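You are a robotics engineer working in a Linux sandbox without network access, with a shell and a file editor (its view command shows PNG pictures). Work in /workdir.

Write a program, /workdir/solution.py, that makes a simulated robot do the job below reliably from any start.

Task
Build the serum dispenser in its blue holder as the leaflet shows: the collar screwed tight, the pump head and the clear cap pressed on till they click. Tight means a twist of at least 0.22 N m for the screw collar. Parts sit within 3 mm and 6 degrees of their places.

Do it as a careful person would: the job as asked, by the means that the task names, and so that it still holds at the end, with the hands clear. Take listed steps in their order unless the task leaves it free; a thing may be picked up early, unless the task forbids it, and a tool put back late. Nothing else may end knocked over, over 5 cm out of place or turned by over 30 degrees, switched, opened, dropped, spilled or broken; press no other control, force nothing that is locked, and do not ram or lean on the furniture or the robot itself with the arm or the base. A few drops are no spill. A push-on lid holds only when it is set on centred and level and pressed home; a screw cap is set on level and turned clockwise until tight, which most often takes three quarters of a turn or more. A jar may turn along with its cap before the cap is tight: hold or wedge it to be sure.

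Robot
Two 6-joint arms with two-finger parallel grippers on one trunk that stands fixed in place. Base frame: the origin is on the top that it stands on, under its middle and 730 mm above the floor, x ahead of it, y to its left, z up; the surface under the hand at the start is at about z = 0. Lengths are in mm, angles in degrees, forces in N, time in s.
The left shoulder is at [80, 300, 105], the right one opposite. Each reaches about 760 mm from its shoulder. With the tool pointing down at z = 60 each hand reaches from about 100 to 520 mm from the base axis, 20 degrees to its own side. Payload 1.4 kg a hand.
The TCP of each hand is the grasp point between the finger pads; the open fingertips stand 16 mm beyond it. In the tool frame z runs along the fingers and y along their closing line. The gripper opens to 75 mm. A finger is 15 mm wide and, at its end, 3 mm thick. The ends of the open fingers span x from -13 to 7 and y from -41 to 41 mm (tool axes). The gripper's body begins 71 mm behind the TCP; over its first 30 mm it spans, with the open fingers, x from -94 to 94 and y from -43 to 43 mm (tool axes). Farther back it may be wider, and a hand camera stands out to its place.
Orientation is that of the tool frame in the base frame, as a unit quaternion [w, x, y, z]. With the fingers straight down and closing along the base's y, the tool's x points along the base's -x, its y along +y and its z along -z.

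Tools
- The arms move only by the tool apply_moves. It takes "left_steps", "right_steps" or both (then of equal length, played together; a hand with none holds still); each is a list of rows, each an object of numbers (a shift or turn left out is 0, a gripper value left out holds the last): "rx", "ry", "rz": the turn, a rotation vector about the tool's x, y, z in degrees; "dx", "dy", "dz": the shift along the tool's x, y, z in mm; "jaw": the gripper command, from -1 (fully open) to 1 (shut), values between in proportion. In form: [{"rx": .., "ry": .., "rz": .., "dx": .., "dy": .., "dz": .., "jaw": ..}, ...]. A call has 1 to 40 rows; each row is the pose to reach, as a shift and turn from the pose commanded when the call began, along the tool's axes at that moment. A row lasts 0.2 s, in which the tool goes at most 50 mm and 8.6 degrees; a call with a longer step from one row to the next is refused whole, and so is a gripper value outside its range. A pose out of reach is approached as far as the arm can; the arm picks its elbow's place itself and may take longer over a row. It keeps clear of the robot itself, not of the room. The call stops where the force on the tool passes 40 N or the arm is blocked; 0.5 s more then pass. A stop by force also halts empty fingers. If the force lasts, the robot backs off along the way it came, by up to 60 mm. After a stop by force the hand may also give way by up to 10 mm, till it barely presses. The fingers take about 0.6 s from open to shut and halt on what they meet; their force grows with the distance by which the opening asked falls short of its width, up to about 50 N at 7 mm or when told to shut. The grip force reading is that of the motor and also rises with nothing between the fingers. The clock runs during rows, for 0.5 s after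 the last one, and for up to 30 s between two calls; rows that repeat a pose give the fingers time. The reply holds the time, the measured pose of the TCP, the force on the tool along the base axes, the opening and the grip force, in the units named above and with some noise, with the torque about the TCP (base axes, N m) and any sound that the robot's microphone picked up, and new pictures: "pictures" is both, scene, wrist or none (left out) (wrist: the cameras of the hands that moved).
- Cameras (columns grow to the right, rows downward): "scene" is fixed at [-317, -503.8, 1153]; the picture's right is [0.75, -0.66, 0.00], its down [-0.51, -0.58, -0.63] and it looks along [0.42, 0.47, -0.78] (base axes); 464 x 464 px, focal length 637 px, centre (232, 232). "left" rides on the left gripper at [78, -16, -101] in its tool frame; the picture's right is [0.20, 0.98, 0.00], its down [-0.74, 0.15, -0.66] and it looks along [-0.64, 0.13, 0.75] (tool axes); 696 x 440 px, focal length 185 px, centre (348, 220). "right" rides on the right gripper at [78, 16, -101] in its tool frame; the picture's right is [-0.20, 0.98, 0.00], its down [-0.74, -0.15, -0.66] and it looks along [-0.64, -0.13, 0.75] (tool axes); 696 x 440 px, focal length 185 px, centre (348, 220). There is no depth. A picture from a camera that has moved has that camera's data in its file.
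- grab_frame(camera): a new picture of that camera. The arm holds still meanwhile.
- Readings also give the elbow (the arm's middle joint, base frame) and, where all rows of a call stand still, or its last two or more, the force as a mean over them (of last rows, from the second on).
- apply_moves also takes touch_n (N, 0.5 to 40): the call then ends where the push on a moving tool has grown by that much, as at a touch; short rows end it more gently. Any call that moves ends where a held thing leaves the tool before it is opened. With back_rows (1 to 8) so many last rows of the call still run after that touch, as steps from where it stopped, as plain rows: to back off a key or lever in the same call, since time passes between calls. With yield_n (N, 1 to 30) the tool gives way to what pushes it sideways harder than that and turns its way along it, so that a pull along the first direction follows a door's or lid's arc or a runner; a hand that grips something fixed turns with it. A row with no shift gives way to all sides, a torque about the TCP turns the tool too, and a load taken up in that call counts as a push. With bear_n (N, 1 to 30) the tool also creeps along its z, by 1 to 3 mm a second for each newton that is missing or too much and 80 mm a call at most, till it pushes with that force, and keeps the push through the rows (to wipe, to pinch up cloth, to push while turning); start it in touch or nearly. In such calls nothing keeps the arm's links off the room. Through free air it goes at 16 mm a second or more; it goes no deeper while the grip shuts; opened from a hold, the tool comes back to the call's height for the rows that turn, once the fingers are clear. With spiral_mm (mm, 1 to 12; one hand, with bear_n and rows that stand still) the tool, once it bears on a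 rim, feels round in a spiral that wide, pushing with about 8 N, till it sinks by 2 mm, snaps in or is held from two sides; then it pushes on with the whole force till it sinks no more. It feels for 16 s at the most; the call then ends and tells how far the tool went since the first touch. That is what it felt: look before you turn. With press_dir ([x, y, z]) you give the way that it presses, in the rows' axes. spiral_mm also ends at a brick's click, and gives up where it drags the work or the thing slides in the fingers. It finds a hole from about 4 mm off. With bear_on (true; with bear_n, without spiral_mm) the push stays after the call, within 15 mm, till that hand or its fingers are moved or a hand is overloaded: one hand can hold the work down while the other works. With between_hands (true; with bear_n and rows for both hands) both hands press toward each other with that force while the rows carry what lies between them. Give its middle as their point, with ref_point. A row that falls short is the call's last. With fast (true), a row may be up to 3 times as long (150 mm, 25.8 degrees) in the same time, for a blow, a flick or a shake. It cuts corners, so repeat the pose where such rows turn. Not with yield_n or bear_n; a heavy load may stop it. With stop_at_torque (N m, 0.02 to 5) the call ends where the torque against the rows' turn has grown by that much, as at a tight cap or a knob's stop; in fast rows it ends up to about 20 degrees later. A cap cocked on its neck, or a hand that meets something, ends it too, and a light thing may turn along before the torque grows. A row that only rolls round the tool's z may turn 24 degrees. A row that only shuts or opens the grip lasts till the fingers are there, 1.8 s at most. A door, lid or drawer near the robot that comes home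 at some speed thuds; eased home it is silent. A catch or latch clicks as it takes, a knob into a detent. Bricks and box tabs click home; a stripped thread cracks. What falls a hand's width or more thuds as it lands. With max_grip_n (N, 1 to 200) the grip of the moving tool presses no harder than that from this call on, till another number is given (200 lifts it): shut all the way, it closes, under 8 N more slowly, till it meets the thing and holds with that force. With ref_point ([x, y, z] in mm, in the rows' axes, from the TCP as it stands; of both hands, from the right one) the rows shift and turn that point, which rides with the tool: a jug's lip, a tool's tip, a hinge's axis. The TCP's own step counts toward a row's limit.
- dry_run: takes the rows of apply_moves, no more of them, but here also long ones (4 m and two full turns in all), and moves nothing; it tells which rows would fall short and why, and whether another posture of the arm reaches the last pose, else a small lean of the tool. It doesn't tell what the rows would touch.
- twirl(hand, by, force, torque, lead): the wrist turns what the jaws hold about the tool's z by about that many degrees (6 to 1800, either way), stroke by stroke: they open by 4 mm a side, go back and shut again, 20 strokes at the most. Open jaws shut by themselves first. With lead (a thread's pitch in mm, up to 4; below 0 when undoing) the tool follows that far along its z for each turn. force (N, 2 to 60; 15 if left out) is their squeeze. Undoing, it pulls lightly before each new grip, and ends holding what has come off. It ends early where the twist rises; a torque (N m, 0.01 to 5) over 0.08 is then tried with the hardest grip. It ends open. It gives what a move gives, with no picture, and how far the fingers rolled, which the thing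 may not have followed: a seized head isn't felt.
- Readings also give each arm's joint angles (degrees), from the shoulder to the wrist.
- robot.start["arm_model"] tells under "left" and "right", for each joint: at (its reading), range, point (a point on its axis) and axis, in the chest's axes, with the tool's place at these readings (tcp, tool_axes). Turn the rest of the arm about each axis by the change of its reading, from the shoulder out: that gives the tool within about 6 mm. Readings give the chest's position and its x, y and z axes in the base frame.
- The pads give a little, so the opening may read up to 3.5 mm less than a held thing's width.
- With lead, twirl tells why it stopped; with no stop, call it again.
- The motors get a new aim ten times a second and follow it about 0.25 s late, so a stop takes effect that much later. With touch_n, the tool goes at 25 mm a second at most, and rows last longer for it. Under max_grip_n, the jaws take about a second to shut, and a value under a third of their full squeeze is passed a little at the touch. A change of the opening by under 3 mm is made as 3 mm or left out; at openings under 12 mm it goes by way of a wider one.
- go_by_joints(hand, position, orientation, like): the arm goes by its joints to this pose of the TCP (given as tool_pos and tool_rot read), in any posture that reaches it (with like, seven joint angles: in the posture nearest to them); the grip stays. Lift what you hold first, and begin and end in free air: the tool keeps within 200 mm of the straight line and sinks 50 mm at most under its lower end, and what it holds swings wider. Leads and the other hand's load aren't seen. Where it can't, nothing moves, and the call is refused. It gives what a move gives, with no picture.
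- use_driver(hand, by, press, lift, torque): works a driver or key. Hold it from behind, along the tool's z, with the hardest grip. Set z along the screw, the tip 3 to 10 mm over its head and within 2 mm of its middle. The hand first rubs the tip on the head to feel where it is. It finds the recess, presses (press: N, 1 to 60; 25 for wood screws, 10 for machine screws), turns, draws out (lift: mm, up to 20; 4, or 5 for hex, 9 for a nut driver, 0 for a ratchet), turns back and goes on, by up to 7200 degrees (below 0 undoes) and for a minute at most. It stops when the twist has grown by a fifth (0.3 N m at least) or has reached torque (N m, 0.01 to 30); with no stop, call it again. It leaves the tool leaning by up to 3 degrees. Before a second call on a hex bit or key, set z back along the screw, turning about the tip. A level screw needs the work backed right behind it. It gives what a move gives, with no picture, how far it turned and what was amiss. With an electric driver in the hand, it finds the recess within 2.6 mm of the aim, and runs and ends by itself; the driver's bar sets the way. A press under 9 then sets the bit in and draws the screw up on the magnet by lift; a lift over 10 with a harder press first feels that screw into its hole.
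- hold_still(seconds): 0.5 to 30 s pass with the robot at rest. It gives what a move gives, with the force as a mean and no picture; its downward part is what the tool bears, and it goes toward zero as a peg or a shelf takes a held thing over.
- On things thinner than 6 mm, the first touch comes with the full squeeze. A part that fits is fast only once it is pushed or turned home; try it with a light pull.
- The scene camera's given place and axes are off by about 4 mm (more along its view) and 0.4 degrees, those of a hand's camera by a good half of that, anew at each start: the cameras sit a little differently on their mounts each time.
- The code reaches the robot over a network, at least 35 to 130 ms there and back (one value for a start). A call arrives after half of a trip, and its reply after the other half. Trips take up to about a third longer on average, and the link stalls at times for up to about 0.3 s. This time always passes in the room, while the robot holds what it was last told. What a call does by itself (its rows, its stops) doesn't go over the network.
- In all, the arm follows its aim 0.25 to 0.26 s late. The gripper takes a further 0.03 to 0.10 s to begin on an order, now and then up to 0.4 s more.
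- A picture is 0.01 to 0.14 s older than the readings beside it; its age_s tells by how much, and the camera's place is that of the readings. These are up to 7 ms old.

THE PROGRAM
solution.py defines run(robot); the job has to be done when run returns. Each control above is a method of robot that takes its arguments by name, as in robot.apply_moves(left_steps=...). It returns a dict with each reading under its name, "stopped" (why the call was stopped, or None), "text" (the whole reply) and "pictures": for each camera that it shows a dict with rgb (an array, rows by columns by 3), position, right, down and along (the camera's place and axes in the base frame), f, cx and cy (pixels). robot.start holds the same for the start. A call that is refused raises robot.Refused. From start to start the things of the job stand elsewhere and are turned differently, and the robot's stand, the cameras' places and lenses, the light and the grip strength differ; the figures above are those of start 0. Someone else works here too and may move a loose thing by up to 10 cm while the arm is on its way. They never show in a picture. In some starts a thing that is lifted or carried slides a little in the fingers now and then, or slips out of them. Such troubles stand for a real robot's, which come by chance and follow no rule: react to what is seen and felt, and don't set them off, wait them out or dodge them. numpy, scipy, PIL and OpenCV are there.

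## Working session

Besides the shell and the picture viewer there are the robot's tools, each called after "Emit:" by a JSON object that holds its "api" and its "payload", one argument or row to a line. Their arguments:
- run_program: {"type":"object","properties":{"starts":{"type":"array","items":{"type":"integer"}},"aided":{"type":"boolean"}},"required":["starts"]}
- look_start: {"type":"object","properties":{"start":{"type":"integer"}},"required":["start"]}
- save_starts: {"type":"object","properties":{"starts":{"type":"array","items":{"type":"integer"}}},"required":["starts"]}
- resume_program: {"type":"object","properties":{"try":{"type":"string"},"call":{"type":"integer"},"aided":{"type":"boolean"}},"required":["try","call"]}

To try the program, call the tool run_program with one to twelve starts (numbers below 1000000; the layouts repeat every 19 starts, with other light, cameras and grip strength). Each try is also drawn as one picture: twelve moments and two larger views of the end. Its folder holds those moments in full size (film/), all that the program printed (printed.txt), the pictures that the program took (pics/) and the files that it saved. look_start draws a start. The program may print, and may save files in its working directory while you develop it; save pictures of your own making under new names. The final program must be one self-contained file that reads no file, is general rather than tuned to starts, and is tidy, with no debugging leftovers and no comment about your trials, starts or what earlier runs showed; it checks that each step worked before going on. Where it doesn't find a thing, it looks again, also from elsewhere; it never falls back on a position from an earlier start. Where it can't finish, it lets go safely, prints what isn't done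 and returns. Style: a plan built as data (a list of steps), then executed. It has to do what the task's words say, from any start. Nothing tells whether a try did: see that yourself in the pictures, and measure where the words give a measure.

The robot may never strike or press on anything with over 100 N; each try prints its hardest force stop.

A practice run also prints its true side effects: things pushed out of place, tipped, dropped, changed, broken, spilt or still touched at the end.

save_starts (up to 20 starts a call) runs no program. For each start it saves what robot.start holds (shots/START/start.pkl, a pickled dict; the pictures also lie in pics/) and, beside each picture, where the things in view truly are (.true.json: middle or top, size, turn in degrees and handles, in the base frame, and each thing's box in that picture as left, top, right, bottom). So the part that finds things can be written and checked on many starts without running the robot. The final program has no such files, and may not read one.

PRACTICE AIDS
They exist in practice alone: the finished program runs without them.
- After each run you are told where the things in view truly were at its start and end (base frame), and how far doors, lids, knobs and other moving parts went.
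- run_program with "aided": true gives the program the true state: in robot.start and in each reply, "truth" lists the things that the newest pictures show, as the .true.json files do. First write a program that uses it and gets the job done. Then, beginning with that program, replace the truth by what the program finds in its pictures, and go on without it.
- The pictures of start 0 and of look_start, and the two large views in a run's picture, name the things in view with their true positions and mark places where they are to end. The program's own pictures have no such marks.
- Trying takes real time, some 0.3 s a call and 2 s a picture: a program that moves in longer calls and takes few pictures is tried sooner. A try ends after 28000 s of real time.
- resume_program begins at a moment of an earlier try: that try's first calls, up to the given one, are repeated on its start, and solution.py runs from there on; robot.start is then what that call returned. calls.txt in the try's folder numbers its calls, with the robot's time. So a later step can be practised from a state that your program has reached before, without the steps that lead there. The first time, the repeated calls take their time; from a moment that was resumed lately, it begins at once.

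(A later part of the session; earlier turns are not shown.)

```bash
cd /workdir; ls; ls src dev; wc -l src/*.py; cat dev/mk.sh; cat src/a_core.py
```

```text
__pycache__
dev
pics
runs
shots
solution.py
src
start0
dev:
__pycache__
a.txt
b.txt
base.py
bench_0.pkl
bench_1.pkl
bench_10.pkl
bench_11.pkl
bench_12.pkl
bench_13.pkl
bench_14.pkl
bench_15.pkl
bench_16.pkl
bench_17.pkl
bench_18.pkl
bench_2.pkl
bench_3.pkl
bench_4.pkl
bench_5.pkl
bench_6.pkl
bench_7.pkl
bench_8.pkl
bench_9.pkl
cal_0.pkl
cal_1.pkl
cal_10.pkl
cal_11.pkl
cal_12.pkl
cal_13.pkl
cal_14.pkl
cal_15.pkl
cal_16.pkl
cal_17.pkl
cal_18.pkl
cal_2.pkl
cal_3.pkl
cal_4.pkl
cal_5.pkl
cal_6.pkl
cal_7.pkl
cal_8.pkl
cal_9.pkl
carve.py
ck
ck_012_48.pkl
cloud_0.pkl
cloud_1.pkl
cloud_11.pkl
cloud_12.pkl
cloud_14.pkl
cloud_18.pkl
cloud_3.pkl
cloud_4.pkl
cloud_9.pkl
d1.py
d2.py
d3.py
ex.py
fitk.py
fitk2.py
g1.py
g2.py
g3.py
g4.py
gauge.py
geo.py
gl.py
h1.py
held.pkl
hook.py
hs.py
k1.py
k2.py
k3.py
k4.py
k5.py
kin.py
l1.py
l1.txt
l2.txt
lay.py
leaf.py
lib.py
lu.py
m0.png
m1.png
m2.py
m3.py
mask_left.png
mask_right.png
meas.pkl
mk.sh
mkck.py
mkheld.py
models.py
mont.py
n1.py
nud.npy
obj1.pkl
obj2.pkl
obj3.pkl
occ.npy
p1.py
p2.py
p3.py
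q.py
q1.py
q2.py
q3.py
q4.py
q5.py
q6.py
r2.py
reach.py
s1.py
sfm.py
sfm2.py
show.py
sl.py
spy.py
src_bak1
src_bak2
src_bak3
survey_solution.py
sv.py
sv2.py
t1.py
t10.py
t11.py
t2.py
t3.py
t4.py
t5.py
t6.py
t7.py
t8.py
t9.py
tr.py
v.png
v2.png
w.py
w2.py
w3.py
w4.py
w5.py

src:
a_core.py
b_shapes.py
c_vision.py
d_calib.py
e_bench.py
f_plan.py
g_parts.py
h_skills.py
z_main.py
  310 src/a_core.py
  169 src/b_shapes.py
  286 src/c_vision.py
   65 src/d_calib.py
  160 src/e_bench.py
  190 src/f_plan.py
   44 src/g_parts.py
  413 src/h_skills.py
   28 src/z_main.py
 1665 total
#!/bin/bash
# usage: mk.sh [driver.py]  -> solution.py = src (+ hook + driver)
if [ -z "$1" ]; then cat /workdir/src/[a-z]_*.py > /workdir/solution.py
else cat /workdir/src/[a-z]_*.py /workdir/dev/hook.py /workdir/dev/spy.py /workdir/dev/$1 > /workdir/solution.py; fi
python3 -m py_compile /workdir/solution.py
"""Builds the serum dispenser in its blue holder, part by part as the leaflet shows.

The arms' readings are off by degrees, so each arm first calibrates itself on the
holder and the parts. Every part is then found, gripped, measured in the fingers,
lined up over the stack by the hand camera, put in, and checked where it sits.
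Lengths are in mm, angles in degrees, forces in N. Poses are 4 x 4 matrices.
"""
from contextlib import suppress
from dataclasses import dataclass
from functools import cache, cached_property
from itertools import combinations

import cv2
import numpy as np
from scipy.spatial import cKDTree
from scipy.spatial.transform import Rotation

UP = np.array([0.0, 0.0, 1.0])
inv = np.linalg.inv


class Failed(Exception):
    """A step, or one attempt at it, did not work."""


class Slipped(Failed):
    """The held part has left the fingers."""


# ------------------------------------------------------------------ poses

def frame(axes, at):
    axes, at = np.asarray(axes, float), np.asarray(at, float)
    pose = np.zeros(np.broadcast_shapes(axes.shape[:-2], at.shape[:-1]) + (4, 4))
    pose[..., :3, :3], pose[..., :3, 3], pose[..., 3, 3] = axes, at, 1
    return pose


def turn(vector):
    vector = np.asarray(vector, float)
    matrices = Rotation.from_rotvec(vector.reshape(-1, 3), degrees=True).as_matrix()
    return matrices.reshape(vector.shape + (3,))


def turn_of(axes):
    vectors = Rotation.from_matrix(axes.reshape(-1, 3, 3)).as_rotvec(degrees=True)
    return vectors.reshape(axes.shape[:-1])


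def twist(vector):
    """The pose made of a rotation vector and a shift."""
    vector = np.asarray(vector, float)
    return frame(turn(vector[..., :3]), vector[..., 3:])


def twist_of(pose):
    return np.concatenate([turn_of(pose[..., :3, :3]), pose[..., :3, 3]], -1)


def shift(x=0.0, y=0.0, z=0.0):
    return frame(np.eye(3), np.stack(np.broadcast_arrays(x, y, z), -1))


def upright(at, yaw=0.0):
    return frame(turn(np.multiply.outer(yaw, UP)), at)


def hand_pose(at, yaw, pitch):
    """Fingers down, camera looking toward yaw, fingers leaning that way by pitch."""
    lean = frame(turn(np.multiply.outer(180.0 - np.asarray(pitch), [0, 1, 0])), np.zeros(3))
    return upright(at, yaw) @ lean


def carry(pose, points):
    return points @ np.swapaxes(pose[..., :3, :3], -1, -2) + pose[..., None, :3, 3]


def unit(vectors):
    return vectors / np.maximum(np.linalg.norm(vectors, axis=-1, keepdims=True), 1e-9)


def bearing(vector):
    return np.degrees(np.arctan2(vector[..., 1], vector[..., 0]))


def wrap(angle, period=360.0):
    return (angle + period / 2) % period - period / 2


def tilt_of(pose):
    return float(np.degrees(np.arccos(np.clip(pose[2, 2], -1, 1))))


def grid(*axes):
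    return np.stack(np.meshgrid(*axes, indexing="ij"), -1).reshape(-1, len(axes))


# ------------------------------------------------------------------ arms

JAW_SPAN = 75.0
ROWS_PER_CALL = 40
STIFFNESS = np.array([80.0, 80, 80, 10, 10, 10])    # N m a radian
SOFTNESS = 0.65                                     # N for each mm that the hand is held off its aim
SHAKE = np.array([3, -2.5, 2, -1.6, 1.2, -0.8, 0.4, 0, 0])
LINK_MASSES = np.array([1.3, 1.0, 0.8, 0.9])
CARRIED_BY_JOINT = np.array([1, 2, 3, 5])[None] >= np.arange(6)[:, None]

# How an arm may differ from its readings: usual value and spread of each kind of error.
OFFSETS, BASE, MOUNT, SAG, PLAY = slice(0, 6), slice(6, 12), slice(12, 18), slice(18, 24), 24
USUAL_ERRORS = np.r_[np.zeros(18), 0, 0.03, 0.1, 0.17, 0.5, 0, 0.13]
ERROR_SPREAD = np.r_[[2.0] * 6, 0.8, 0.8, 0.01, 8, 8, 3, [0.25] * 3, [2.5] * 3,
                     0.01, 0.02, 0.04, 0.08, 0.3, 0.01, 0.04]


def leverage(tool, pivots, axes):
    """The joints' torques (N m) for each newton with which the fingertips push down."""
    tips = tool[..., None, :3, 3] + 10 * tool[..., None, :3, 2]
    return np.cross(axes, tips - pivots) @ -UP / 1000


class Arm:
    """One arm: its kinematics, its calibration and its moves to true poses."""

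    def __init__(self, robot, side):
        self.robot, self.side = robot, side
        start = robot.start
        model = start["arm_model"][side]
        chest = frame(np.transpose(start["chest axes"]), start["chest position"])
        self.joints = [i for i, axis in enumerate(model["axis"]) if any(axis)]
        self.zero = np.array(model["at"])[self.joints]
        self.limits = np.array(model["range"])[self.joints]
        self.pivots = carry(chest, np.array(model["point"])[self.joints])
        self.axes = unit(np.array(model["axis"])[self.joints] @ chest[:3, :3].T)
        self.tool_at_zero = chest @ frame(turn(turn_of(np.transpose(model["tool_axes"]))), model["tcp"])
        self.foot = self.pivots[0] * [1, 1, 0]
        self.outward = np.sign(self.foot[1])
        self.held, self.held_width = None, 0.0      # the shape in the fingers
        self.grip, self.middle = np.eye(4), 0.0     # its pose in the tool frame; the y at which the fingers meet
        self.errors = USUAL_ERRORS.copy()
        self.q, self.slack, self.push, self.opening, self.clicks = self.zero, 0.0, 0.0, JAW_SPAN, 0
        self.take(start)
        self.order, self.aim = self.q, self.pose
        self.lens = inv(self.read) @ lens_pose(start["pictures"][side])

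    def chain(self, q):
        """The tool's pose and the joints' pivots and axes at joint angles q."""
        link = frame(np.eye(3), np.zeros(q.shape[:-1] + (3,)))
        pivots, axes = [], []
        for j, (pivot, axis) in enumerate(zip(self.pivots, self.axes)):
            pivots.append(link[..., :3, :3] @ pivot + link[..., :3, 3])
            axes.append(link[..., :3, :3] @ axis)
            spin = turn((q[..., j, None] - self.zero[j]) * axis)
            link = link @ frame(spin, pivot - spin @ pivot)
        return link @ self.tool_at_zero, np.stack(pivots, -2), np.stack(axes, -2)

    def true_chain(self, q, slack=0.0, errors=None, push=0.0):
        """As chain, with joint offsets, sag, gear play and the base's error put in."""
        errors = self.errors if errors is None else errors
        tool, pivots, axes = self.chain(q)
        middles = np.stack([pivots[..., 1:3, :].mean(-2), pivots[..., 2:4, :].mean(-2),
                            pivots[..., 4, :], tool[..., :3, 3] - 90 * tool[..., :3, 2]], -2)
        levers = np.cross(middles[..., None, :, :] - pivots[..., None, :], -UP * 9.81e-3)
        torques = ((levers * axes[..., None, :]).sum(-1) * LINK_MASSES * CARRIED_BY_JOINT).sum(-1)
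        bent = q + errors[..., OFFSETS] + errors[..., SAG] * (torques - push * leverage(tool, pivots, axes))
        bent[..., 0] -= errors[..., PLAY] * slack
        tool, pivots, axes = self.chain(bent)
        return shift(*self.foot) @ twist(errors[..., BASE]) @ shift(*-self.foot) @ tool, pivots, axes

    def solve(self, poses, seed=None, chain=None):
        """Joint angles for the poses, and how far inside the joints' limits they lie."""
        chain = chain or self.true_chain
        if seed is None:
            seed = np.broadcast_to([0.0, 15, 95, 55, 90, 0], poses.shape[:-2] + (6,)).copy()
            swing = bearing(poses[..., :3, 3] - self.foot) - bearing(self.tool_at_zero[:3, 3] - self.foot)
            seed[..., 0] = self.zero[0] + swing * self.axes[0, 2]
        q = np.array(seed, float)
        for _ in range(30):
            tool, pivots, axes = chain(q)
            spin = np.radians(turn_of(poses[..., :3, :3] @ np.swapaxes(tool[..., :3, :3], -1, -2)))
            miss = np.concatenate([poses[..., :3, 3] - tool[..., :3, 3], 200 * spin], -1)
            if np.abs(miss).max() < 0.02:
                break
            rates = np.concatenate([np.cross(axes, tool[..., None, :3, 3] - pivots), 200 * axes], -1)
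            normal = rates @ np.swapaxes(rates, -1, -2) + 30 * np.eye(6)
            step = np.degrees(np.linalg.solve(normal, rates @ miss[..., None]))[..., 0]
            q = q + step / np.maximum(1, np.abs(step).max(-1, keepdims=True) / 20)
        room = np.minimum(q - self.limits[:, 0], self.limits[:, 1] - q)
        room[..., 2] = np.minimum(room[..., 2], q[..., 2] - 20)
        return q, np.where(np.abs(miss).max(-1) < 0.5, room.min(-1), -90.0)

    def take(self, reply):
        """Takes in the readings of a reply."""
        self.reply = reply
        w, x, y, z = reply[self.side + "_tool_rot"]
        self.read = frame(Rotation.from_quat([x, y, z, w]).as_matrix(), reply[self.side + "_tool_pos"])
        q = self.solve(self.read, np.array(reply[self.side + "_joint angles"])[self.joints], self.chain)[0]
        self.slack = float(np.clip(self.slack + (q[0] - self.q[0]) / USUAL_ERRORS[PLAY], -1, 1))
        self.q = q
        self.width = reply[self.side + "_gripper_width"]
        self.clicks += any(sound in str(reply.get("heard")) for sound in ("snap", "click"))
        return reply

    @property
    def pose(self):
        return self.true_chain(self.q, self.slack, push=self.push)[0]

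    @property
    def mount(self):
        return self.lens @ twist(self.errors[MOUNT])

    def play(self, orders, **options):
        """Commands rows of joint angles."""
        jaw = float(np.clip(1 - 2 * self.opening / JAW_SPAN, -1, 1))
        steps = twist_of(inv(self.chain(self.order)[0]) @ self.chain(np.asarray(orders))[0])
        rows = [dict(zip(("rx", "ry", "rz", "dx", "dy", "dz"), map(float, row)), jaw=jaw) for row in steps]
        self.take(self.robot.apply_moves(**{self.side + "_steps": rows}, **options))
        self.order = orders[-1]
        stopped = self.reply["stopped"]
        if stopped:
            self.order, self.push = self.q, 0.0
            self.aim = self.pose
        if self.held and ("left the tool" in str(stopped) or self.width < self.held_width - 2.5):
            lost, self.held = self.held, None
            raise Slipped(f"the {lost.name} has slipped out of the fingers")
        return stopped

    def path(self, goal, speed, start=None):
        """Eased poses to the goal, swinging round the arm's foot and keeping the hand's lean."""
        start = self.pose if start is None else start
        ends = []
        for pose in (start, goal):
            reach = pose[:3, 3] - self.foot
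            yaw = bearing(pose[:3, 1]) - 90
            lean = turn(-yaw * UP) @ pose[:3, :3]
            ends.append((np.array([np.hypot(*reach[:2]), bearing(reach), reach[2],
                                   wrap(yaw - bearing(reach))]), lean))
        (first, lean), (last, last_lean) = ends
        change, bend = last - first, turn_of(lean.T @ last_lean)
        length = np.linalg.norm([change[0], np.radians(change[1]) * max(first[0], last[0]), change[2]])
        angle = max(abs(change[1] + change[3]), abs(change[3])) + np.linalg.norm(bend)
        count = int(np.ceil(1.5 * max(length / speed, angle / 7.0, 0.1)))
        share = np.arange(1, count + 1) / count
        share = (share ** 2 * (3 - 2 * share))[:, None]
        radius, swing, height, yaw = (first + share * change).T
        at = self.foot + np.c_[radius * np.cos(np.radians(swing)), radius * np.sin(np.radians(swing)), height]
        return upright(at, swing + yaw) @ frame(lean @ turn(share * bend), np.zeros(3))

    def move(self, goal, speed=35.0):
        """Moves through free air to a true pose; speed is in mm a row."""
        if np.abs(self.order - self.q).max() > 1.5:
            self.order = self.q
        orders = self.solve(self.path(goal, speed))[0]
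        orders = np.r_[orders, orders[-1:]]
        self.aim, self.push = goal, 0.0
        for first in range(0, len(orders), ROWS_PER_CALL):
            if self.play(orders[first:first + ROWS_PER_CALL]):
                raise Failed(f"the {self.side} arm was stopped on its way: {self.reply['stopped']}")

    def lean(self, goal, push=0.0, rows=1):
        """Commands a pose nearby, and so far beyond it that the soft joints push down with that force there."""
        q = self.solve(goal, self.q, lambda q: self.true_chain(q, self.slack, push=push))[0]
        change = q + np.degrees(push * leverage(*self.chain(q)) / STIFFNESS) - self.order
        self.aim, self.push = goal, push
        rows = max(rows, int(np.abs(change).sum() / 3) + 1)
        return self.play(self.order + change * np.linspace(0, 1, rows + 1)[1:, None])

    def relax(self):
        """Takes all push and twist off what the hand touches."""
        self.lean(self.pose, rows=3)

    def nudge(self, change):
        """Shifts the aim a little, with a fading shake that frees the joints from their friction."""
        self.aim = shift(*change) @ self.aim
        slant = turn((bearing(self.aim[:3, 3] - self.foot) + 45) * UP)[:, 0]
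        self.play(self.solve(shift(*np.outer(slant, SHAKE)) @ self.aim, np.tile(self.q, (len(SHAKE), 1)))[0])

    def settle(self, goal, within=0.8):
        """Nudges the arm until it rests at the goal."""
        for gain in (0, 1, 0.8, 0.6):
            miss = goal[:3, 3] - self.pose[:3, 3]
            if np.linalg.norm(miss) < within:
                break
            self.nudge(gain * miss)

    def feed(self, depth, limit, step=5.0):
        """Goes straight down, pushing the harder the more it is held up, till that depth, that push or a click."""
        line, top, clicks, push = self.aim, self.pose[2, 3], self.clicks, self.push
        for _ in range(60):
            sunk = top - self.pose[2, 3]
            if sunk > depth - 0.7 or push >= limit or self.clicks > clicks:
                break
            wanted = min(sunk + step, depth + 1.5)
            if self.lean(shift(z=top - wanted - line[2, 3]) @ line, push, 2):
                break
            push = max(push + SOFTNESS * (self.pose[2, 3] - self.aim[2, 3] - 1), 0)

    def feel_round(self, force, width):
        """Bears down and feels in a spiral for the way in."""
        down = -UP @ self.pose[:3, :3]
        self.play([self.order] * 5, bear_n=force, spiral_mm=width, press_dir=[float(x) for x in down])
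        self.order, self.aim = self.q, self.pose

    def set_jaw(self, opening, force=200, rows=4):
        self.opening = opening
        self.play([self.order] * rows, max_grip_n=force)


def lens_pose(picture):
    axes = np.c_[picture["right"], picture["down"], picture["along"]]
    return frame(turn(turn_of(axes)), picture["position"])
```

```bash
cd /workdir; cat src/f_plan.py src/g_parts.py
```

```text
# ------------------------------------------------------------------ keeping clear

# The hand as balls (x, y, z, radius) in its tool frame; a finger's y counts from its inner face.
FINGER_BALLS = np.array([(2, 1.5, 12, 4), (2, 3, 4, 6), (-8, 3, 4, 6), (1, 5, -8, 7), (-10, 5, -8, 7), (-20, 5, -8, 6),
                         (0, 7, -22, 9), (-16, 7, -22, 9), (-32, 7, -22, 9),
                         (-4, 12, -40, 14), (-28, 12, -40, 14), (-52, 12, -40, 14),
                         (-10, 16, -66, 17), (-45, 16, -66, 17), (-80, 16, -66, 17)], float)
BODY_BALLS = np.r_[grid([-84, -58, -32, -8], [-25, 0, 25], [-74], [19]),
                   [(-50, 0, -115, 45), (-45, 0, -160, 42), (-45, 0, -205, 42), (20, 0, -125, 18), (52, 0, -122, 18)],
                   [(-45 - 62 * np.cos(a), 62 * np.sin(a), -180, 36) for a in np.radians(range(-120, 121, 40))]]
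FINGERTIP = np.array([2.0, 0, 17])
PITCHES = np.arange(0, 41, 2.5)
CAMERA_BALL = np.array([7.0, 0, -4, 23])
SAFE_GAP = 18.0
TRAVEL_HEIGHT = 98.0    # above any loose part, wherever it may have been put


def hand_balls(arm, opening):
    fingers = [(FINGER_BALLS + [0, opening / 2, 0, 0]) * [1, side, 1, 1] for side in (-1, 1)]
    return np.concatenate([*fingers, BODY_BALLS, [CAMERA_BALL + np.r_[arm.mount[:3, 3], 0]]])


def part_balls(shape, grip):
    """A held part as balls in the tool frame."""
    points = carry(grip, shape.corners[::4])
    return np.c_[points, np.ones(len(points))]


def clearance(bench, poses, balls, ignore=()):
    """For each pose of the tool, the smallest gap between the balls and anything that stands on the table."""
    middles = carry(poses, balls[:, :3])
    gaps, nearest = bench.clutter.query(middles, eps=0.2)
    gaps = gaps - bench.clutter_girth[nearest]
    for thing in bench.things + bench.frame:
        if thing not in ignore:
            gaps = np.minimum(gaps, thing.distance(middles))
    gaps = np.minimum(gaps, np.where(balls[:, 2] < -50, middles[..., 2], np.inf))
    return (gaps - balls[:, 3]).min(-1)


def crowding(gap):
    return (np.maximum(SAFE_GAP - gap, 0) / 6) ** 2


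def strain(room):
    """The cost of working near the end of the arm's reach."""
    return np.where(room > 1, (np.maximum(12 - room, 0) / 6) ** 2, np.inf)


def route(bench, arm, goal, ignore=()):
    """Poses to pass on the way to the goal: up and inward as far as is needed to keep clear."""
    start = arm.pose
    balls = hand_balls(arm, arm.width if arm.held else arm.opening)
    if arm.held:
        balls = np.r_[balls, part_balls(arm.held, arm.grip)]
    ends = clearance(bench, np.array([start, goal]), balls, ignore)
    best = (np.inf, [goal])
    floor = TRAVEL_HEIGHT + max((balls[:, 3] - balls[:, :3] @ pose[2, :3]).max() for pose in (start, goal))
    for height, radius in grid(floor + np.array([0, 30, 55, 80, -25, -50, -100]), [900, 420, 340, 260]):
        stops = []
        for pose in (start, goal):
            reach = (pose[:3, 3] - arm.foot) * [1, 1, 0]
            lifted = shift(z=max(height - pose[2, 3], 0)) @ pose
            while arm.solve(lifted)[1] < 2 and lifted[2, 3] > pose[2, 3]:
                lifted = shift(z=-min(15, lifted[2, 3] - pose[2, 3])) @ lifted
            inward = -unit(reach) * max(np.linalg.norm(reach) - radius, 0)
            stops.append([lifted, shift(*inward[:2], max(height - pose[2, 3], 0)) @ pose])
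        stops = [start, *stops[0], *stops[1][::-1], goal]
        stops = [b for a, b in zip(stops, stops[1:]) if not np.allclose(a, b, atol=0.01)]
        poses = np.concatenate([arm.path(b, 25, a) for a, b in zip([start] + stops, stops)] + [[goal]])
        run = np.cumsum(np.linalg.norm(np.diff(poses[:, :3, 3], axis=0, prepend=[start[:3, 3]]), axis=1))
        wanted = np.minimum(np.minimum(ends[0] + 0.15 * run, ends[1] + 0.15 * (run[-1] - run)), SAFE_GAP + 6)
        lack = max((wanted - clearance(bench, poses, balls, ignore)).max(), 0)
        beyond = (arm.solve(poses)[1] <= 0).sum()
        cost = lack ** 2 + run[-1] / 20 + 1e4 * beyond
        if cost < best[0]:
            best = (cost, stops)
            if lack < 0.5 and not beyond:
                break
    return best[1]


def travel(bench, arm, goal, ignore=()):
    for stop in route(bench, arm, goal, ignore):
        arm.move(stop, 25 if arm.held else 35)


def hand_at(tips, yaw, pitch):
    """The hand's pose that has its fingertips round that point, their lowest corner level with it."""
    raised = tips + np.multiply.outer(5 * np.sin(np.radians(pitch)), UP)
    return hand_pose(raised, yaw, pitch) @ shift(*-FINGERTIP)


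def best_yaws(bench, arm, thing, heights, opening, ignore):
    """For each pitch, the best yaw for the fingertips to pass these heights over a thing's foot, and its cost."""
    swing = bearing(thing.at - arm.foot)
    yaws = swing + np.arange(-90, 91, 10.0)
    if thing.shape.symmetry:
        yaws = swing + wrap(bearing(thing.pose[:3, 0]) - swing + np.arange(0, 360, thing.shape.symmetry))
    poses = shift(z=np.array(heights))[:, None, None] @ hand_at(thing.at, yaws, PITCHES[:, None])
    costs = strain(arm.solve(poses)[1].min(0)) + ((yaws - swing) / 50) ** 2
    costs += crowding(clearance(bench, poses, hand_balls(arm, opening), ignore).min(0))
    return yaws[costs.argmin(1)], costs.min(1)


def plan_hand(bench, places, opening, arms=None):
    """The arm, pitch and a yaw for each place that serve them all most easily; a place is (thing, heights, ignore)."""
    options = []
    for arm in arms or bench.workers:
        yaws, costs = zip(*(best_yaws(bench, arm, thing, heights, opening, ignore) for thing, heights, ignore in places))
        costs = np.sum(costs, axis=0) + (PITCHES / 12) ** 2
        best = costs.argmin()
        options.append((costs[best], arm, PITCHES[best], *np.array(yaws)[:, best]))
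    cost, *choice = min(options, key=lambda option: option[0])
    if not np.isfinite(cost):
        raise Failed(f"the {places[0][0].shape.name} is out of reach")
    return choice


def plan_strokes(bench, tips, opening):
    """The arm, pitch and first yaw that allow the longest clockwise turn round the stack, and that turn."""
    options = []
    for arm in bench.workers:
        yaws = bearing(tips - arm.foot) + np.arange(96, -97, -8.0)
        for pitch in (0, 2.5, 5, 7.5, 10, 15, 20):
            poses = hand_at(tips, yaws, pitch)
            gaps = clearance(bench, poses, hand_balls(arm, opening), [bench.holder, *bench.stack])
            free = np.r_[False, (arm.solve(poses)[1] > 4) & (gaps > SAFE_GAP), False]
            for first, end in np.flatnonzero(np.diff(free)).reshape(-1, 2):
                span = yaws[first] - yaws[end - 1]
                options.append((span - 4 * pitch, arm, pitch, yaws[first], span))
    if not options or max(option[0] for option in options) < 0:
        raise Failed("the hand has no room to turn round the stack")
    return max(options, key=lambda option: option[0])[1:]


def swoop(poses):
    """For poses of the hand near the table, the poses that lead down to them from an easier pitch."""
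    ahead = np.cross(poses[..., :3, 1], UP)
    pitch = np.degrees(np.arctan2((poses[..., :3, 2] * ahead).sum(-1), -poses[..., 2, 2]))
    return np.array([shift(z=rise) @ poses @ twist(np.multiply.outer((pitch - 10) * share, [0, 1, 0, 0, 0, 0]))
                     for rise, share in ((75, 0.5), (40, 0.15), (0, 0))])


def swoop_costs(bench, arm, poses, opening, ignore):
    """What it costs to swoop down to each pose; infinite where the arm can't."""
    steepness = -poses[..., 2, 2]
    costs, gaps, steep = np.full(steepness.shape, np.inf), np.zeros(steepness.shape), steepness > 0.35
    if steep.any():
        gaps[steep] = clearance(bench, swoop(poses[steep]), hand_balls(arm, opening), ignore).min(0)
    free = gaps > 6
    if free.any():
        costs[free] = strain(arm.solve(swoop(poses[free]))[1].min(0)) + crowding(gaps[free]) + 1 / steepness[free]
    return costs


def side_holds(arm, thing, part):
    """The poses of the hand, in a lying part's frame, in which the fingers shut on its handle and nothing else."""
    overlap = min((thing.pose @ shift(z=part.handle))[2, 3] - 2, 10)
    yaws, pitches = grid([0, 180], np.arange(-120, 121, 6)).T
    holds = hand_pose(part.handle * UP, yaws, pitches) @ shift(*(overlap * UP - FINGERTIP))
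    balls = hand_balls(arm, part.width + 8)
    return holds[(thing.shape.distance(carry(holds, balls[:, :3])) - balls[:, 3]).min(1) > 0]


def plan_set_down(bench, thing, holds, opening, arms):
    """The arm, the hold and the place on the table that bring a thing nearest to standing.

    Where no hold serves both its pose and an upright one, it is first laid where one does.
    """
    shape = thing.shape
    rights_itself = np.degrees(np.arctan(shape.solids[0][0].x / shape.height))
    rests = np.array([shape.resting(tilt) for tilt in (0, rights_itself, *shape.tilts)])
    stands = upright(bench.bare_spots(thing)[:, None], np.arange(0, 360, 30.0)).reshape(-1, 4, 4)
    places = (stands @ rests[:, None]).reshape(-1, 4, 4)
    hands = np.r_[[thing.pose], places][:, None] @ holds
    costs = np.stack([swoop_costs(bench, arm, hands, opening, [thing]) for arm in arms], 1)
    to_grip, costs = costs[0] if thing in bench.things else 0, costs[1:]
    to_go = np.repeat([0, 5] + [500] * len(shape.tilts), len(stands))
    for _ in range(2):
        by_hold = (costs + to_go[:, None, None]).min(0, initial=np.inf)
        to_go = np.minimum(to_go, 15 + (costs + by_hold).min((1, 2)))
    yaws = np.stack([wrap(bearing(hands[..., :3, 1]) - 90 - bearing(hands[..., :3, 3] - arm.foot)) for arm in arms], 1)
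    totals = to_grip + costs + to_go[:, None, None] + ((yaws[1:] - yaws[0]) / 80) ** 2
    if not np.isfinite(totals).any():
        raise Failed(f"there is no way to set the {shape.name} down")
    place, arm, hold = np.unravel_index(totals.argmin(), totals.shape)
    return arms[arm], holds[hold], places[place]


# ------------------------------------------------------------------ the parts

@dataclass(frozen=True)
class Part:
    """How a part is held and how it goes in. Heights in the stack are those of its foot above the table."""
    shape: Shape
    width: float            # what the gripper reads when it holds the part
    tips: float             # how far above the part's foot the fingertips end
    handle: float           # how far from its foot it is gripped when it has fallen over
    squeeze: float
    meets_at: float         # where it first can touch the stack
    let_go_at: float        # the fingers carry it no deeper
    seat: float
    push: float             # the most force with which it is pushed in
    pressed: tuple = None   # a tight fit is pressed home with the fingertips: (height on the part, opening)
    clicks: bool = False
    shows: float = 0.4      # the least clarity of its outline on the stack
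    slack: float = 2.2      # how far from its seat it may seem to be

    @property
    def opening(self):
        return min(self.width + 18, JAW_SPAN)

    @property
    def above(self):
        """The height over the part's foot at which the fingertips are clear of it."""
        return self.shape.height + 12


PARTS = {part.shape: part for part in (
    Part(CASE, width=39.6, tips=48, handle=61, squeeze=30, meets_at=38, let_go_at=10, seat=10, push=4),
    Part(CARTRIDGE, width=29.6, tips=70, handle=70, squeeze=40, meets_at=92, let_go_at=26, seat=14, push=28,
         pressed=(88, 19), shows=0.5),
    Part(INSERT, width=4.8, tips=30, handle=38, squeeze=50, meets_at=102, let_go_at=88, seat=88, push=28,
         pressed=(25.3, 9), shows=0.37),
    Part(COLLAR, width=41, tips=7, handle=16, squeeze=30, meets_at=103.5, let_go_at=88, seat=88, push=11),
    Part(SPRING, width=10.8, tips=4, handle=7, squeeze=25, meets_at=133.5, let_go_at=114, seat=114, push=4,
         shows=0.16, slack=5),
    Part(HEAD, width=20.8, tips=8, handle=16, squeeze=50, meets_at=133.5, let_go_at=119.5, seat=119.5, push=28,
         pressed=(25, 9), clicks=True),
    Part(CAP, width=39.8, tips=16, handle=28, squeeze=35, meets_at=116, let_go_at=107, seat=107, push=28,
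         pressed=(42, 24), clicks=True, shows=0.32))}
```

```bash
cd /workdir; cat src/h_skills.py src/z_main.py
```

```text
# ------------------------------------------------------------------ the work

ATTEMPTS = 5
ENOUGH_POINTS = 30          # of a held part's outline, for its fit to be trusted
LOOK_HEIGHT = 62.0          # of the fingertips at the first look at a part
PADS = shift(2, 0, 8)       # in the tool frame
THREAD_PITCH = 3.0
TIGHT_SEAT = 82.0           # the collar's height when it is screwed down
TWIST_PER_DEGREE = 0.155    # N m for each degree that the hand trails its aim about the upright
TIGHT_TWIST = 0.5           # beyond the twist of the free run


def glance(view, thing, others, span):
    """A thing that rests near its known place, as the picture shows it; None if it is not there."""
    others = [other for other in others if other is not thing]
    guess = search([view], thing, span, 1.5, others, np.arange(-9, 10, 3) if thing.symmetry else (0,))[1]
    found, seen = fit_on_table([view], guess, others, 2)
    tone = tone_scores([view], thing.shape, found.pose[None])[0]
    return found if seen.count > 12 and seen.match + max(tone, 0) > 0.5 else None


class Builder:
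    """The skills that build the dispenser."""

    def __init__(self, robot):
        self.bench = Bench(robot)
        self.arm = self.bench.arms[0]
        self.axis = None        # the foot of the stack's axis, as the working arm last saw it
        self.yaw = None         # of the hand over the stack
        self.first_grip = None  # the held part in the tool frame, as it was gripped or has slid since

    # ---- seeing

    def in_hand(self, view):
        return [Thing(self.arm.held, view.tool @ self.arm.grip)] if self.arm.held else []

    def see_gripped(self, thing, height):
        """Measures the grip on a part that still rests on the table, drawn to the middle between the fingers."""
        arm, view = self.arm, self.bench.look(self.arm)

        def aside(pose):
            return (inv(view.tool) @ pose @ shift(z=height))[1, 3]

        thing = thing.moved(shift(*view.tool[:2, 1] * (arm.middle - aside(thing.pose))))
        found, seen = fit_on_table([view], thing, self.bench.things, 2)
        if seen.count >= ENOUGH_POINTS:
            thing, arm.middle = found, aside(found.pose)
        arm.held, arm.held_width = thing.shape, arm.width
        arm.grip = self.first_grip = inv(view.tool) @ thing.pose

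    def see_held(self, view):
        """Measures how the held part sits in the fingers, and whether it has slid down in them."""
        thing, pads = Thing(self.arm.held, view.tool @ self.first_grip), view.tool @ PADS
        seen = fit([view], [thing], pads, [0.3, 0.7, 1, 0.7, 0.3, 1.5], self.bench.things)
        if seen.count < ENOUGH_POINTS:
            return
        self.arm.grip = inv(view.tool) @ seen.motion @ thing.pose
        least = seen.match + 0.15
        for drop in shift(z=-np.arange(3, 13, 3.0)):
            slid = fit([view], [thing.moved(drop)], drop @ pads, [0.3, 1.5, 1, 1, 0.3, 1.5], self.bench.things)
            if slid.match > least:
                least = slid.match
                self.arm.grip = self.first_grip = inv(view.tool) @ slid.motion @ drop @ thing.pose

    def see_stack(self, view):
        """Measures where the holder is for this arm, and where the stack stands in it."""
        bench, held = self.bench, self.in_hand(view)
        drift = fit([view], [bench.holder], bench.holder.pose, [0.15, 0.15, 0.3, 1, 1, 0.7], bench.stack + held).motion
        stack = [thing.moved(drift) for thing in bench.stack]
        if stack:
            seen = fit([view], stack, stack[0].pose, [0, 0, 2, 1, 1, 0], [bench.holder.moved(drift)] + held)
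            for thing in bench.stack:
                thing.pose = inv(drift) @ seen.motion @ drift @ thing.pose
        base = (bench.stack or [bench.holder])[0]
        self.axis = drift @ upright(base.at * [1, 1, 0], bearing(base.pose[:3, 0]))
        return drift

    def measure(self, part, heights):
        """The height, near one of those given, at which a part sits on the stack; None if it is not seen there.

        Where the first look fails, the hand turns and looks again from another side.
        """
        arm = self.arm
        spread = [0.3, 0.3, 0, 0.25, 0.25, 2] if self.bench.stack else [0, 0, 3, 1.5, 1.5, 1]
        for again in (False, True):
            if again:
                self.turn_aside()
            view = self.bench.look(arm)
            drift = self.see_stack(view)
            others = [thing.moved(drift) for thing in self.bench.things]
            guesses = [Thing(part.shape, self.axis @ shift(z=height)) for height in heights]
            fitted = [guess.moved(fit([view], [guess], guess.pose, spread, others).motion) for guess in guesses]
            scores = [clarity([view], thing, others) for thing in fitted]
            if max(scores) > part.shows:
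                return (inv(self.axis) @ fitted[np.argmax(scores)].pose)[2, 3]
        return None

    def hunt(self, shape):
        """Looks for a loose part, standing or lying: round the hand first, then all over the table."""
        bench, best, found = self.bench, LEAST_SCORE, None
        tours = [(self.arm, self.arm.pose[:3, 3] * [1, 1, 0], 160)]
        tours += [(arm, bench.holder.at, 420) for arm in bench.workers]
        for arm, middle, radius in tours:
            self.use(arm)
            views, reach = [], middle - arm.foot
            for pose in viewpoints(arm, arm.foot + unit(reach) * np.clip(np.linalg.norm(reach), 280, 380)):
                if clearance(bench, pose, hand_balls(arm, arm.opening)) > SAFE_GAP:
                    travel(bench, arm, pose)
                    views.append(bench.look(arm))
            score, thing = find(views, shape, [0, *shape.tilts], bench.free_spots(middle, radius), bench.things)
            if score > best:
                best, found = score, thing
            if best > SURE_SCORE:
                break
        if not found:
            raise Failed(f"the {shape.name} was not found")
        bench.loose[shape] = found

    # ---- moving

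    def use(self, arm):
        """Parks the arm that worked last if it is the other one's turn."""
        if arm is not self.arm:
            self.park()
            self.arm = arm

    def park(self):
        poses = (ring_pose(self.arm, swing * self.arm.outward) for swing in (25, -25, -50))
        goal = next(pose for pose in poses if np.linalg.norm((pose[:3, 3] - self.bench.holder.at)[:2]) > 150)
        travel(self.bench, self.arm, goal)

    def turn_aside(self):
        """Turns the empty hand about the upright, to the side where it has more room."""
        arm = self.arm
        poses = upright(arm.pose[:3, 3] + 5 * UP, np.array([-40.0, 40.0])) @ shift(*-arm.pose[:3, 3]) @ arm.pose
        gaps = clearance(self.bench, poses, hand_balls(arm, arm.opening), self.bench.stack)
        costs = strain(arm.solve(poses)[1]) + crowding(gaps)
        if costs.min() < 5:
            arm.move(poses[costs.argmin()])

    def let_go(self, opening, rise):
        """Takes the push off, opens the fingers and draws the hand straight up."""
        arm = self.arm
        arm.held = None
        arm.relax()
        arm.set_jaw(opening)
        arm.move(shift(z=rise) @ arm.pose, 10)

    def carrying(self, foot, yaw):
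        """The pose of the hand, at about that yaw, that stands the held part on that foot."""
        arm = self.arm
        spin = yaw + 90 - bearing((foot @ inv(arm.grip))[:3, 1])
        if arm.held.symmetry:
            spin -= wrap(spin, arm.held.symmetry)
        return foot @ upright(np.zeros(3), spin) @ inv(arm.grip)

    def over_stack(self, height):
        return self.carrying(self.axis @ shift(z=height), self.yaw)

    @property
    def foot_height(self):
        return (inv(self.axis) @ self.arm.pose @ self.arm.grip)[2, 3]

    @property
    def stack_top(self):
        return max(thing.at[2] + thing.shape.height for thing in [self.bench.holder, *self.bench.stack])

    def on_stack(self, shape, height):
        base = (self.bench.stack or [self.bench.holder])[0]
        return Thing(shape, shift(z=height - base.at[2]) @ base.pose)

    # ---- taking from the table

    def take(self, part, stations, height):
        """Grips a loose part that far from its foot, following it by eye through three poses of the hand."""
        bench, arm, thing = self.bench, self.arm, self.bench.loose[part.shape]
        arm.opening = part.opening
        travel(bench, arm, stations[0])
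        far, near, hold = inv(thing.pose) @ stations
        try:
            for station, rise, span, speed in ((far, 0, 12, 12), (near, 0, 6, 12), (hold, 5, 3, 8)):
                arm.move(shift(z=rise) @ thing.pose @ station, speed)
                seen = glance(bench.look(arm), thing, bench.things, span)
                if seen is None:
                    raise Failed(f"the {part.shape.name} was not where it had been")
                thing.pose = seen.pose
            arm.settle(shift(z=3) @ thing.pose @ hold)
            arm.nudge((thing.pose @ hold)[:3, 3] - arm.pose[:3, 3])
            arm.set_jaw(0, part.squeeze, 7)
            if abs(arm.width - part.width) > 3:
                raise Failed(f"the {part.shape.name} was not gripped")
        except Failed:
            arm.set_jaw(part.opening)
            arm.move(thing.pose @ far, 12)
            raise
        finally:
            del bench.loose[part.shape]
        self.see_gripped(thing, height)

    def set_down(self, part, place):
        """Carries the held part to a place on the table, feels it touch and lets go."""
        arm = self.arm
        goal = place @ inv(arm.grip)
        far, near, _ = swoop(goal)
        travel(self.bench, arm, far)
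        arm.move(near, 8)
        arm.move(shift(z=14) @ goal, 8)
        arm.settle(shift(z=12) @ goal, 1.5)
        arm.feed(22, 3)
        left = Thing(part.shape, place)
        self.bench.loose[part.shape] = left if left.lies else Thing(part.shape, upright(place[:3, 3] * [1, 1, 0], bearing(place[:3, 1])))
        self.let_go(part.opening, 15)
        arm.move(far, 12)

    def stand_up(self, part):
        """Grips a part that has fallen over and sets it on its foot, or lays it where that can be done."""
        bench, thing = self.bench, self.bench.loose[part.shape]
        arm, hold, place = plan_set_down(bench, thing, side_holds(self.arm, thing, part), part.opening, bench.workers)
        self.use(arm)
        self.take(part, swoop(thing.pose @ hold), part.handle)
        arm.move(swoop(arm.pose)[0], 8)
        self.set_down(part, place)

    def free_hand(self):
        """Sets down whatever the hand still holds."""
        arm = self.arm
        if arm.held:
            part, thing = PARTS[arm.held], Thing(arm.held, arm.pose @ arm.grip)
            self.set_down(part, plan_set_down(self.bench, thing, inv([arm.grip]), part.opening, [arm])[2])

    def pick(self, part):
        """Finds a part, stands it up if it lies, and grips it so that it can go on the stack."""
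        bench, shape = self.bench, part.shape
        if shape not in bench.loose:
            self.hunt(shape)
        for _ in range(3):
            if bench.loose[shape].lies:
                self.stand_up(part)
        thing = bench.loose[shape]
        if thing.lies:
            raise Failed(f"the {shape.name} could not be stood up")
        heights = np.array([max(LOOK_HEIGHT, part.above + 20), part.above - 4, part.tips])
        at_stack = part.tips + np.array([part.let_go_at, max(self.stack_top, part.meets_at) + 8])
        places = [(thing, heights, [thing]), (self.on_stack(shape, 0), at_stack, [thing, bench.holder, *bench.stack])]
        arm, pitch, yaw, self.yaw = plan_hand(bench, places, part.opening)
        self.use(arm)
        self.take(part, shift(z=heights) @ hand_at(thing.at, yaw, pitch), part.tips)

    # ---- putting on the stack

    def line_up(self, height, within):
        """Brings the held part to that height over the stack's axis by eye."""
        arm = self.arm
        arm.move(self.over_stack(height), 8)
        arm.nudge(np.zeros(3))
        for gain in (1, 1, 0.8, 0.7, 0.6, 0.6, 0.5, 0.5, 0):
            view = self.bench.look(arm)
            self.see_held(view)
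            self.see_stack(view)
            goal = self.over_stack(height)
            miss = carry(self.axis, height * UP[None])[0] - (view.tool @ arm.grip)[:3, 3]
            if np.linalg.norm(turn_of(goal[:3, :3] @ arm.pose[:3, :3].T)) > 1.5:
                arm.move(goal, 8)
                arm.nudge(np.zeros(3))
            elif gain and np.linalg.norm(miss * [1, 1, 0.15]) > within * (2 - gain):
                arm.nudge(gain * miss)
            else:
                break

    def push_in(self, part, feel):
        """Pushes the lined-up part in, if need be feeling for the way; tells whether it went in."""
        arm = self.arm
        clicks, depth = arm.clicks, part.let_go_at - (3 if part.let_go_at == part.seat else 0)
        if not feel:
            arm.feed(self.foot_height - depth, part.push)
        if arm.clicks == clicks and self.foot_height > part.let_go_at + 3 and (feel or not part.pressed):
            arm.relax()
            arm.feel_round(min(part.push, 10), 3)
            if arm.clicks == clicks:
                arm.feed(self.foot_height - depth, part.push)
        return arm.clicks > clicks or self.foot_height < (part.meets_at + part.let_go_at) / 2 + 3

    def put(self, part):
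        """Carries the held part to the stack and leaves it there; gives the height at which it left the fingers."""
        arm = self.arm
        self.axis = self.on_stack(part.shape, 0).pose
        clear = max(self.stack_top, part.meets_at) + 6
        travel(self.bench, arm, self.over_stack(clear + 6))
        with suppress(Slipped):
            for feel in (False, True, True):
                if clear > part.meets_at + 6:
                    self.line_up(clear, 1.2)
                self.line_up(part.meets_at + 6, 0.45)
                if self.push_in(part, feel):
                    break
                arm.relax()
                arm.move(self.over_stack(clear), 8)
            else:
                raise Failed(f"the {part.shape.name} did not go in")
        height = self.foot_height
        self.let_go(part.opening, part.above - part.tips + 3)
        return height

    def press(self, part, height):
        """Presses a part on the stack home with the fingertips."""
        bench, (spot, opening) = self.bench, part.pressed
        thing = self.on_stack(part.shape, 0)
        start = height + part.above
        arm, pitch, yaw = plan_hand(bench, [(thing, [start, part.seat + spot], [bench.holder, *bench.stack])],
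                                    opening, [self.arm])
        arm.move(shift(z=max(start - (arm.pose @ shift(*FINGERTIP))[2, 3], 0)) @ arm.pose, 10)
        arm.opening = opening
        goal = hand_at(self.axis[:3, 3] + (start - 6) * UP, yaw, pitch)
        arm.move(goal, 10)
        arm.settle(goal)
        arm.feed(start - 6 - part.seat - spot + 3, 30)
        arm.relax()
        arm.move(shift(z=4) @ goal, 10)
        arm.set_jaw(part.opening)

    def seat(self, part, left_at, clicks):
        """Checks that a part sits in its place on the stack, and presses it home if it does not yet."""
        highest = max(left_at, part.seat) + 7 if part.pressed else part.seat + 1
        for presses_left in (2, 1, 0):
            height = self.measure(part, np.arange(part.seat, highest, 3))
            clicked = part.clicks and self.arm.clicks > clicks
            if clicked and (height is None or not presses_left):
                return
            if height is None:
                raise Failed(f"the {part.shape.name} is not seen on the stack")
            if abs(height - part.seat) < part.slack and (clicked or not part.clicks or not presses_left):
                return
            if not (part.pressed and presses_left):
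                raise Failed(f"the {part.shape.name} does not go home")
            self.press(part, height)

    def fit_part(self, shape):
        """Fetches a part, puts it in its place on the stack and checks that it sits there."""
        part = PARTS[shape]
        for _ in range(ATTEMPTS):
            try:
                self.free_hand()
                self.pick(part)
                clicks = self.arm.clicks
                self.seat(part, self.put(part), clicks)
            except Failed as trouble:
                print(f"Trying again: {trouble}.")
            else:
                self.bench.stack.append(self.on_stack(shape, part.seat))
                return
        raise Failed(f"the {shape.name} could not be put in")

    # ---- screwing

    def twist_on(self, hold, angle, rows):
        """Turns the gripped collar clockwise to that angle from the pose hold; gives the twist that it takes."""
        arm, middle = self.arm, self.axis[:3, 3]
        goal = upright(middle, -angle) @ shift(*-middle) @ hold
        arm.lean(shift(z=arm.pose[2, 3] - goal[2, 3]) @ goal, 4, rows)
        return TWIST_PER_DEGREE * turn_of(arm.pose[:3, :3] @ goal[:3, :3].T)[2]

    def screw_tight(self, shape):
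        """Screws the collar down stroke by stroke, then tightens it in small steps to a measured twist."""
        bench, part = self.bench, PARTS[shape]
        height = bench.stack.pop().at[2]
        arm, pitch, yaw, span = plan_strokes(bench, self.axis[:3, 3] + (height + part.tips) * UP, part.opening)
        bench.stack.append(self.on_stack(shape, height))
        self.use(arm)
        arm.opening = part.opening
        travel(bench, arm, hand_at(self.axis[:3, 3] + (height + part.above + 14) * UP, yaw, pitch), bench.stack)
        bench.stack.pop()
        free_run, twist, turned, down = [0.14], 0.0, 0.0, False
        while twist < np.median(free_run) + TIGHT_TWIST:
            if turned > 1500:
                raise Failed(f"the {shape.name} does not get tight")
            goal = hand_at(self.axis[:3, 3] + (height + part.tips) * UP, yaw, pitch)
            arm.move(goal, 10)
            arm.settle(goal, 1.2)
            arm.set_jaw(0, 50 if down else part.squeeze, 7)
            hold, angle = arm.pose, 0.0
            while angle < span and twist < np.median(free_run) + TIGHT_TWIST:
                angle = min(angle + (2 if down else 16), span)
                twist = self.twist_on(hold, angle, 1)
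                if not down and twist > np.median(free_run) + 0.12:
                    down = True
                    arm.set_jaw(0, 50, 3)
                elif not down:
                    free_run.append(twist)
            turned += angle
            height = max(height - THREAD_PITCH * angle / 360, TIGHT_SEAT)
            if angle < span or twist >= np.median(free_run) + TIGHT_TWIST:
                self.twist_on(hold, angle - twist / TWIST_PER_DEGREE - 4, 2)
            arm.relax()
            arm.set_jaw(part.opening)
        arm.move(shift(z=part.above - part.tips + 14) @ arm.pose, 10)
        height = self.measure(part, (TIGHT_SEAT, TIGHT_SEAT + 3, part.seat))
        bench.stack.append(self.on_stack(shape, TIGHT_SEAT))
        if height is None or height > TIGHT_SEAT + 3:
            raise Failed(f"the {shape.name} is not screwed down")

    def survey(self):
        self.bench.survey((CASE, CARTRIDGE, COLLAR, HEAD, CAP, INSERT, SPRING))

    def withdraw(self):
        """Leaves nothing in the fingers and takes the hand away, as far as that can be done."""
        with suppress(Failed, self.bench.robot.Refused):
            self.free_hand()
        with suppress(Failed, self.bench.robot.Refused):
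            if not self.arm.held and self.bench.clutter:
                self.let_go(min(self.arm.width + 18, JAW_SPAN), 10)
                self.park()


# ------------------------------------------------------------------ the plan

PLAN = (
    ("find the holder and the parts", Builder.survey),
    ("stand the case in the holder", Builder.fit_part, CASE),
    ("push the cartridge into the case", Builder.fit_part, CARTRIDGE),
    ("press the pump insert into the cartridge", Builder.fit_part, INSERT),
    ("set the collar on the case's neck", Builder.fit_part, COLLAR),
    ("screw the collar tight", Builder.screw_tight, COLLAR),
    ("set the spring over the pump's stem", Builder.fit_part, SPRING),
    ("press the pump head on till it clicks", Builder.fit_part, HEAD),
    ("press the cap on till it clicks", Builder.fit_part, CAP),
    ("take the hands clear", Builder.park),
)


def run(robot):
    builder = Builder(robot)
    for number, (words, skill, *arguments) in enumerate(PLAN):
        try:
            skill(builder, *arguments)
        except (Failed, robot.Refused) as trouble:
            builder.withdraw()
            print(f"Stopped: {trouble}. Not done: {'; '.join(step[0] for step in PLAN[number:])}.")
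            return
        print(f"Done: {words}.")
```

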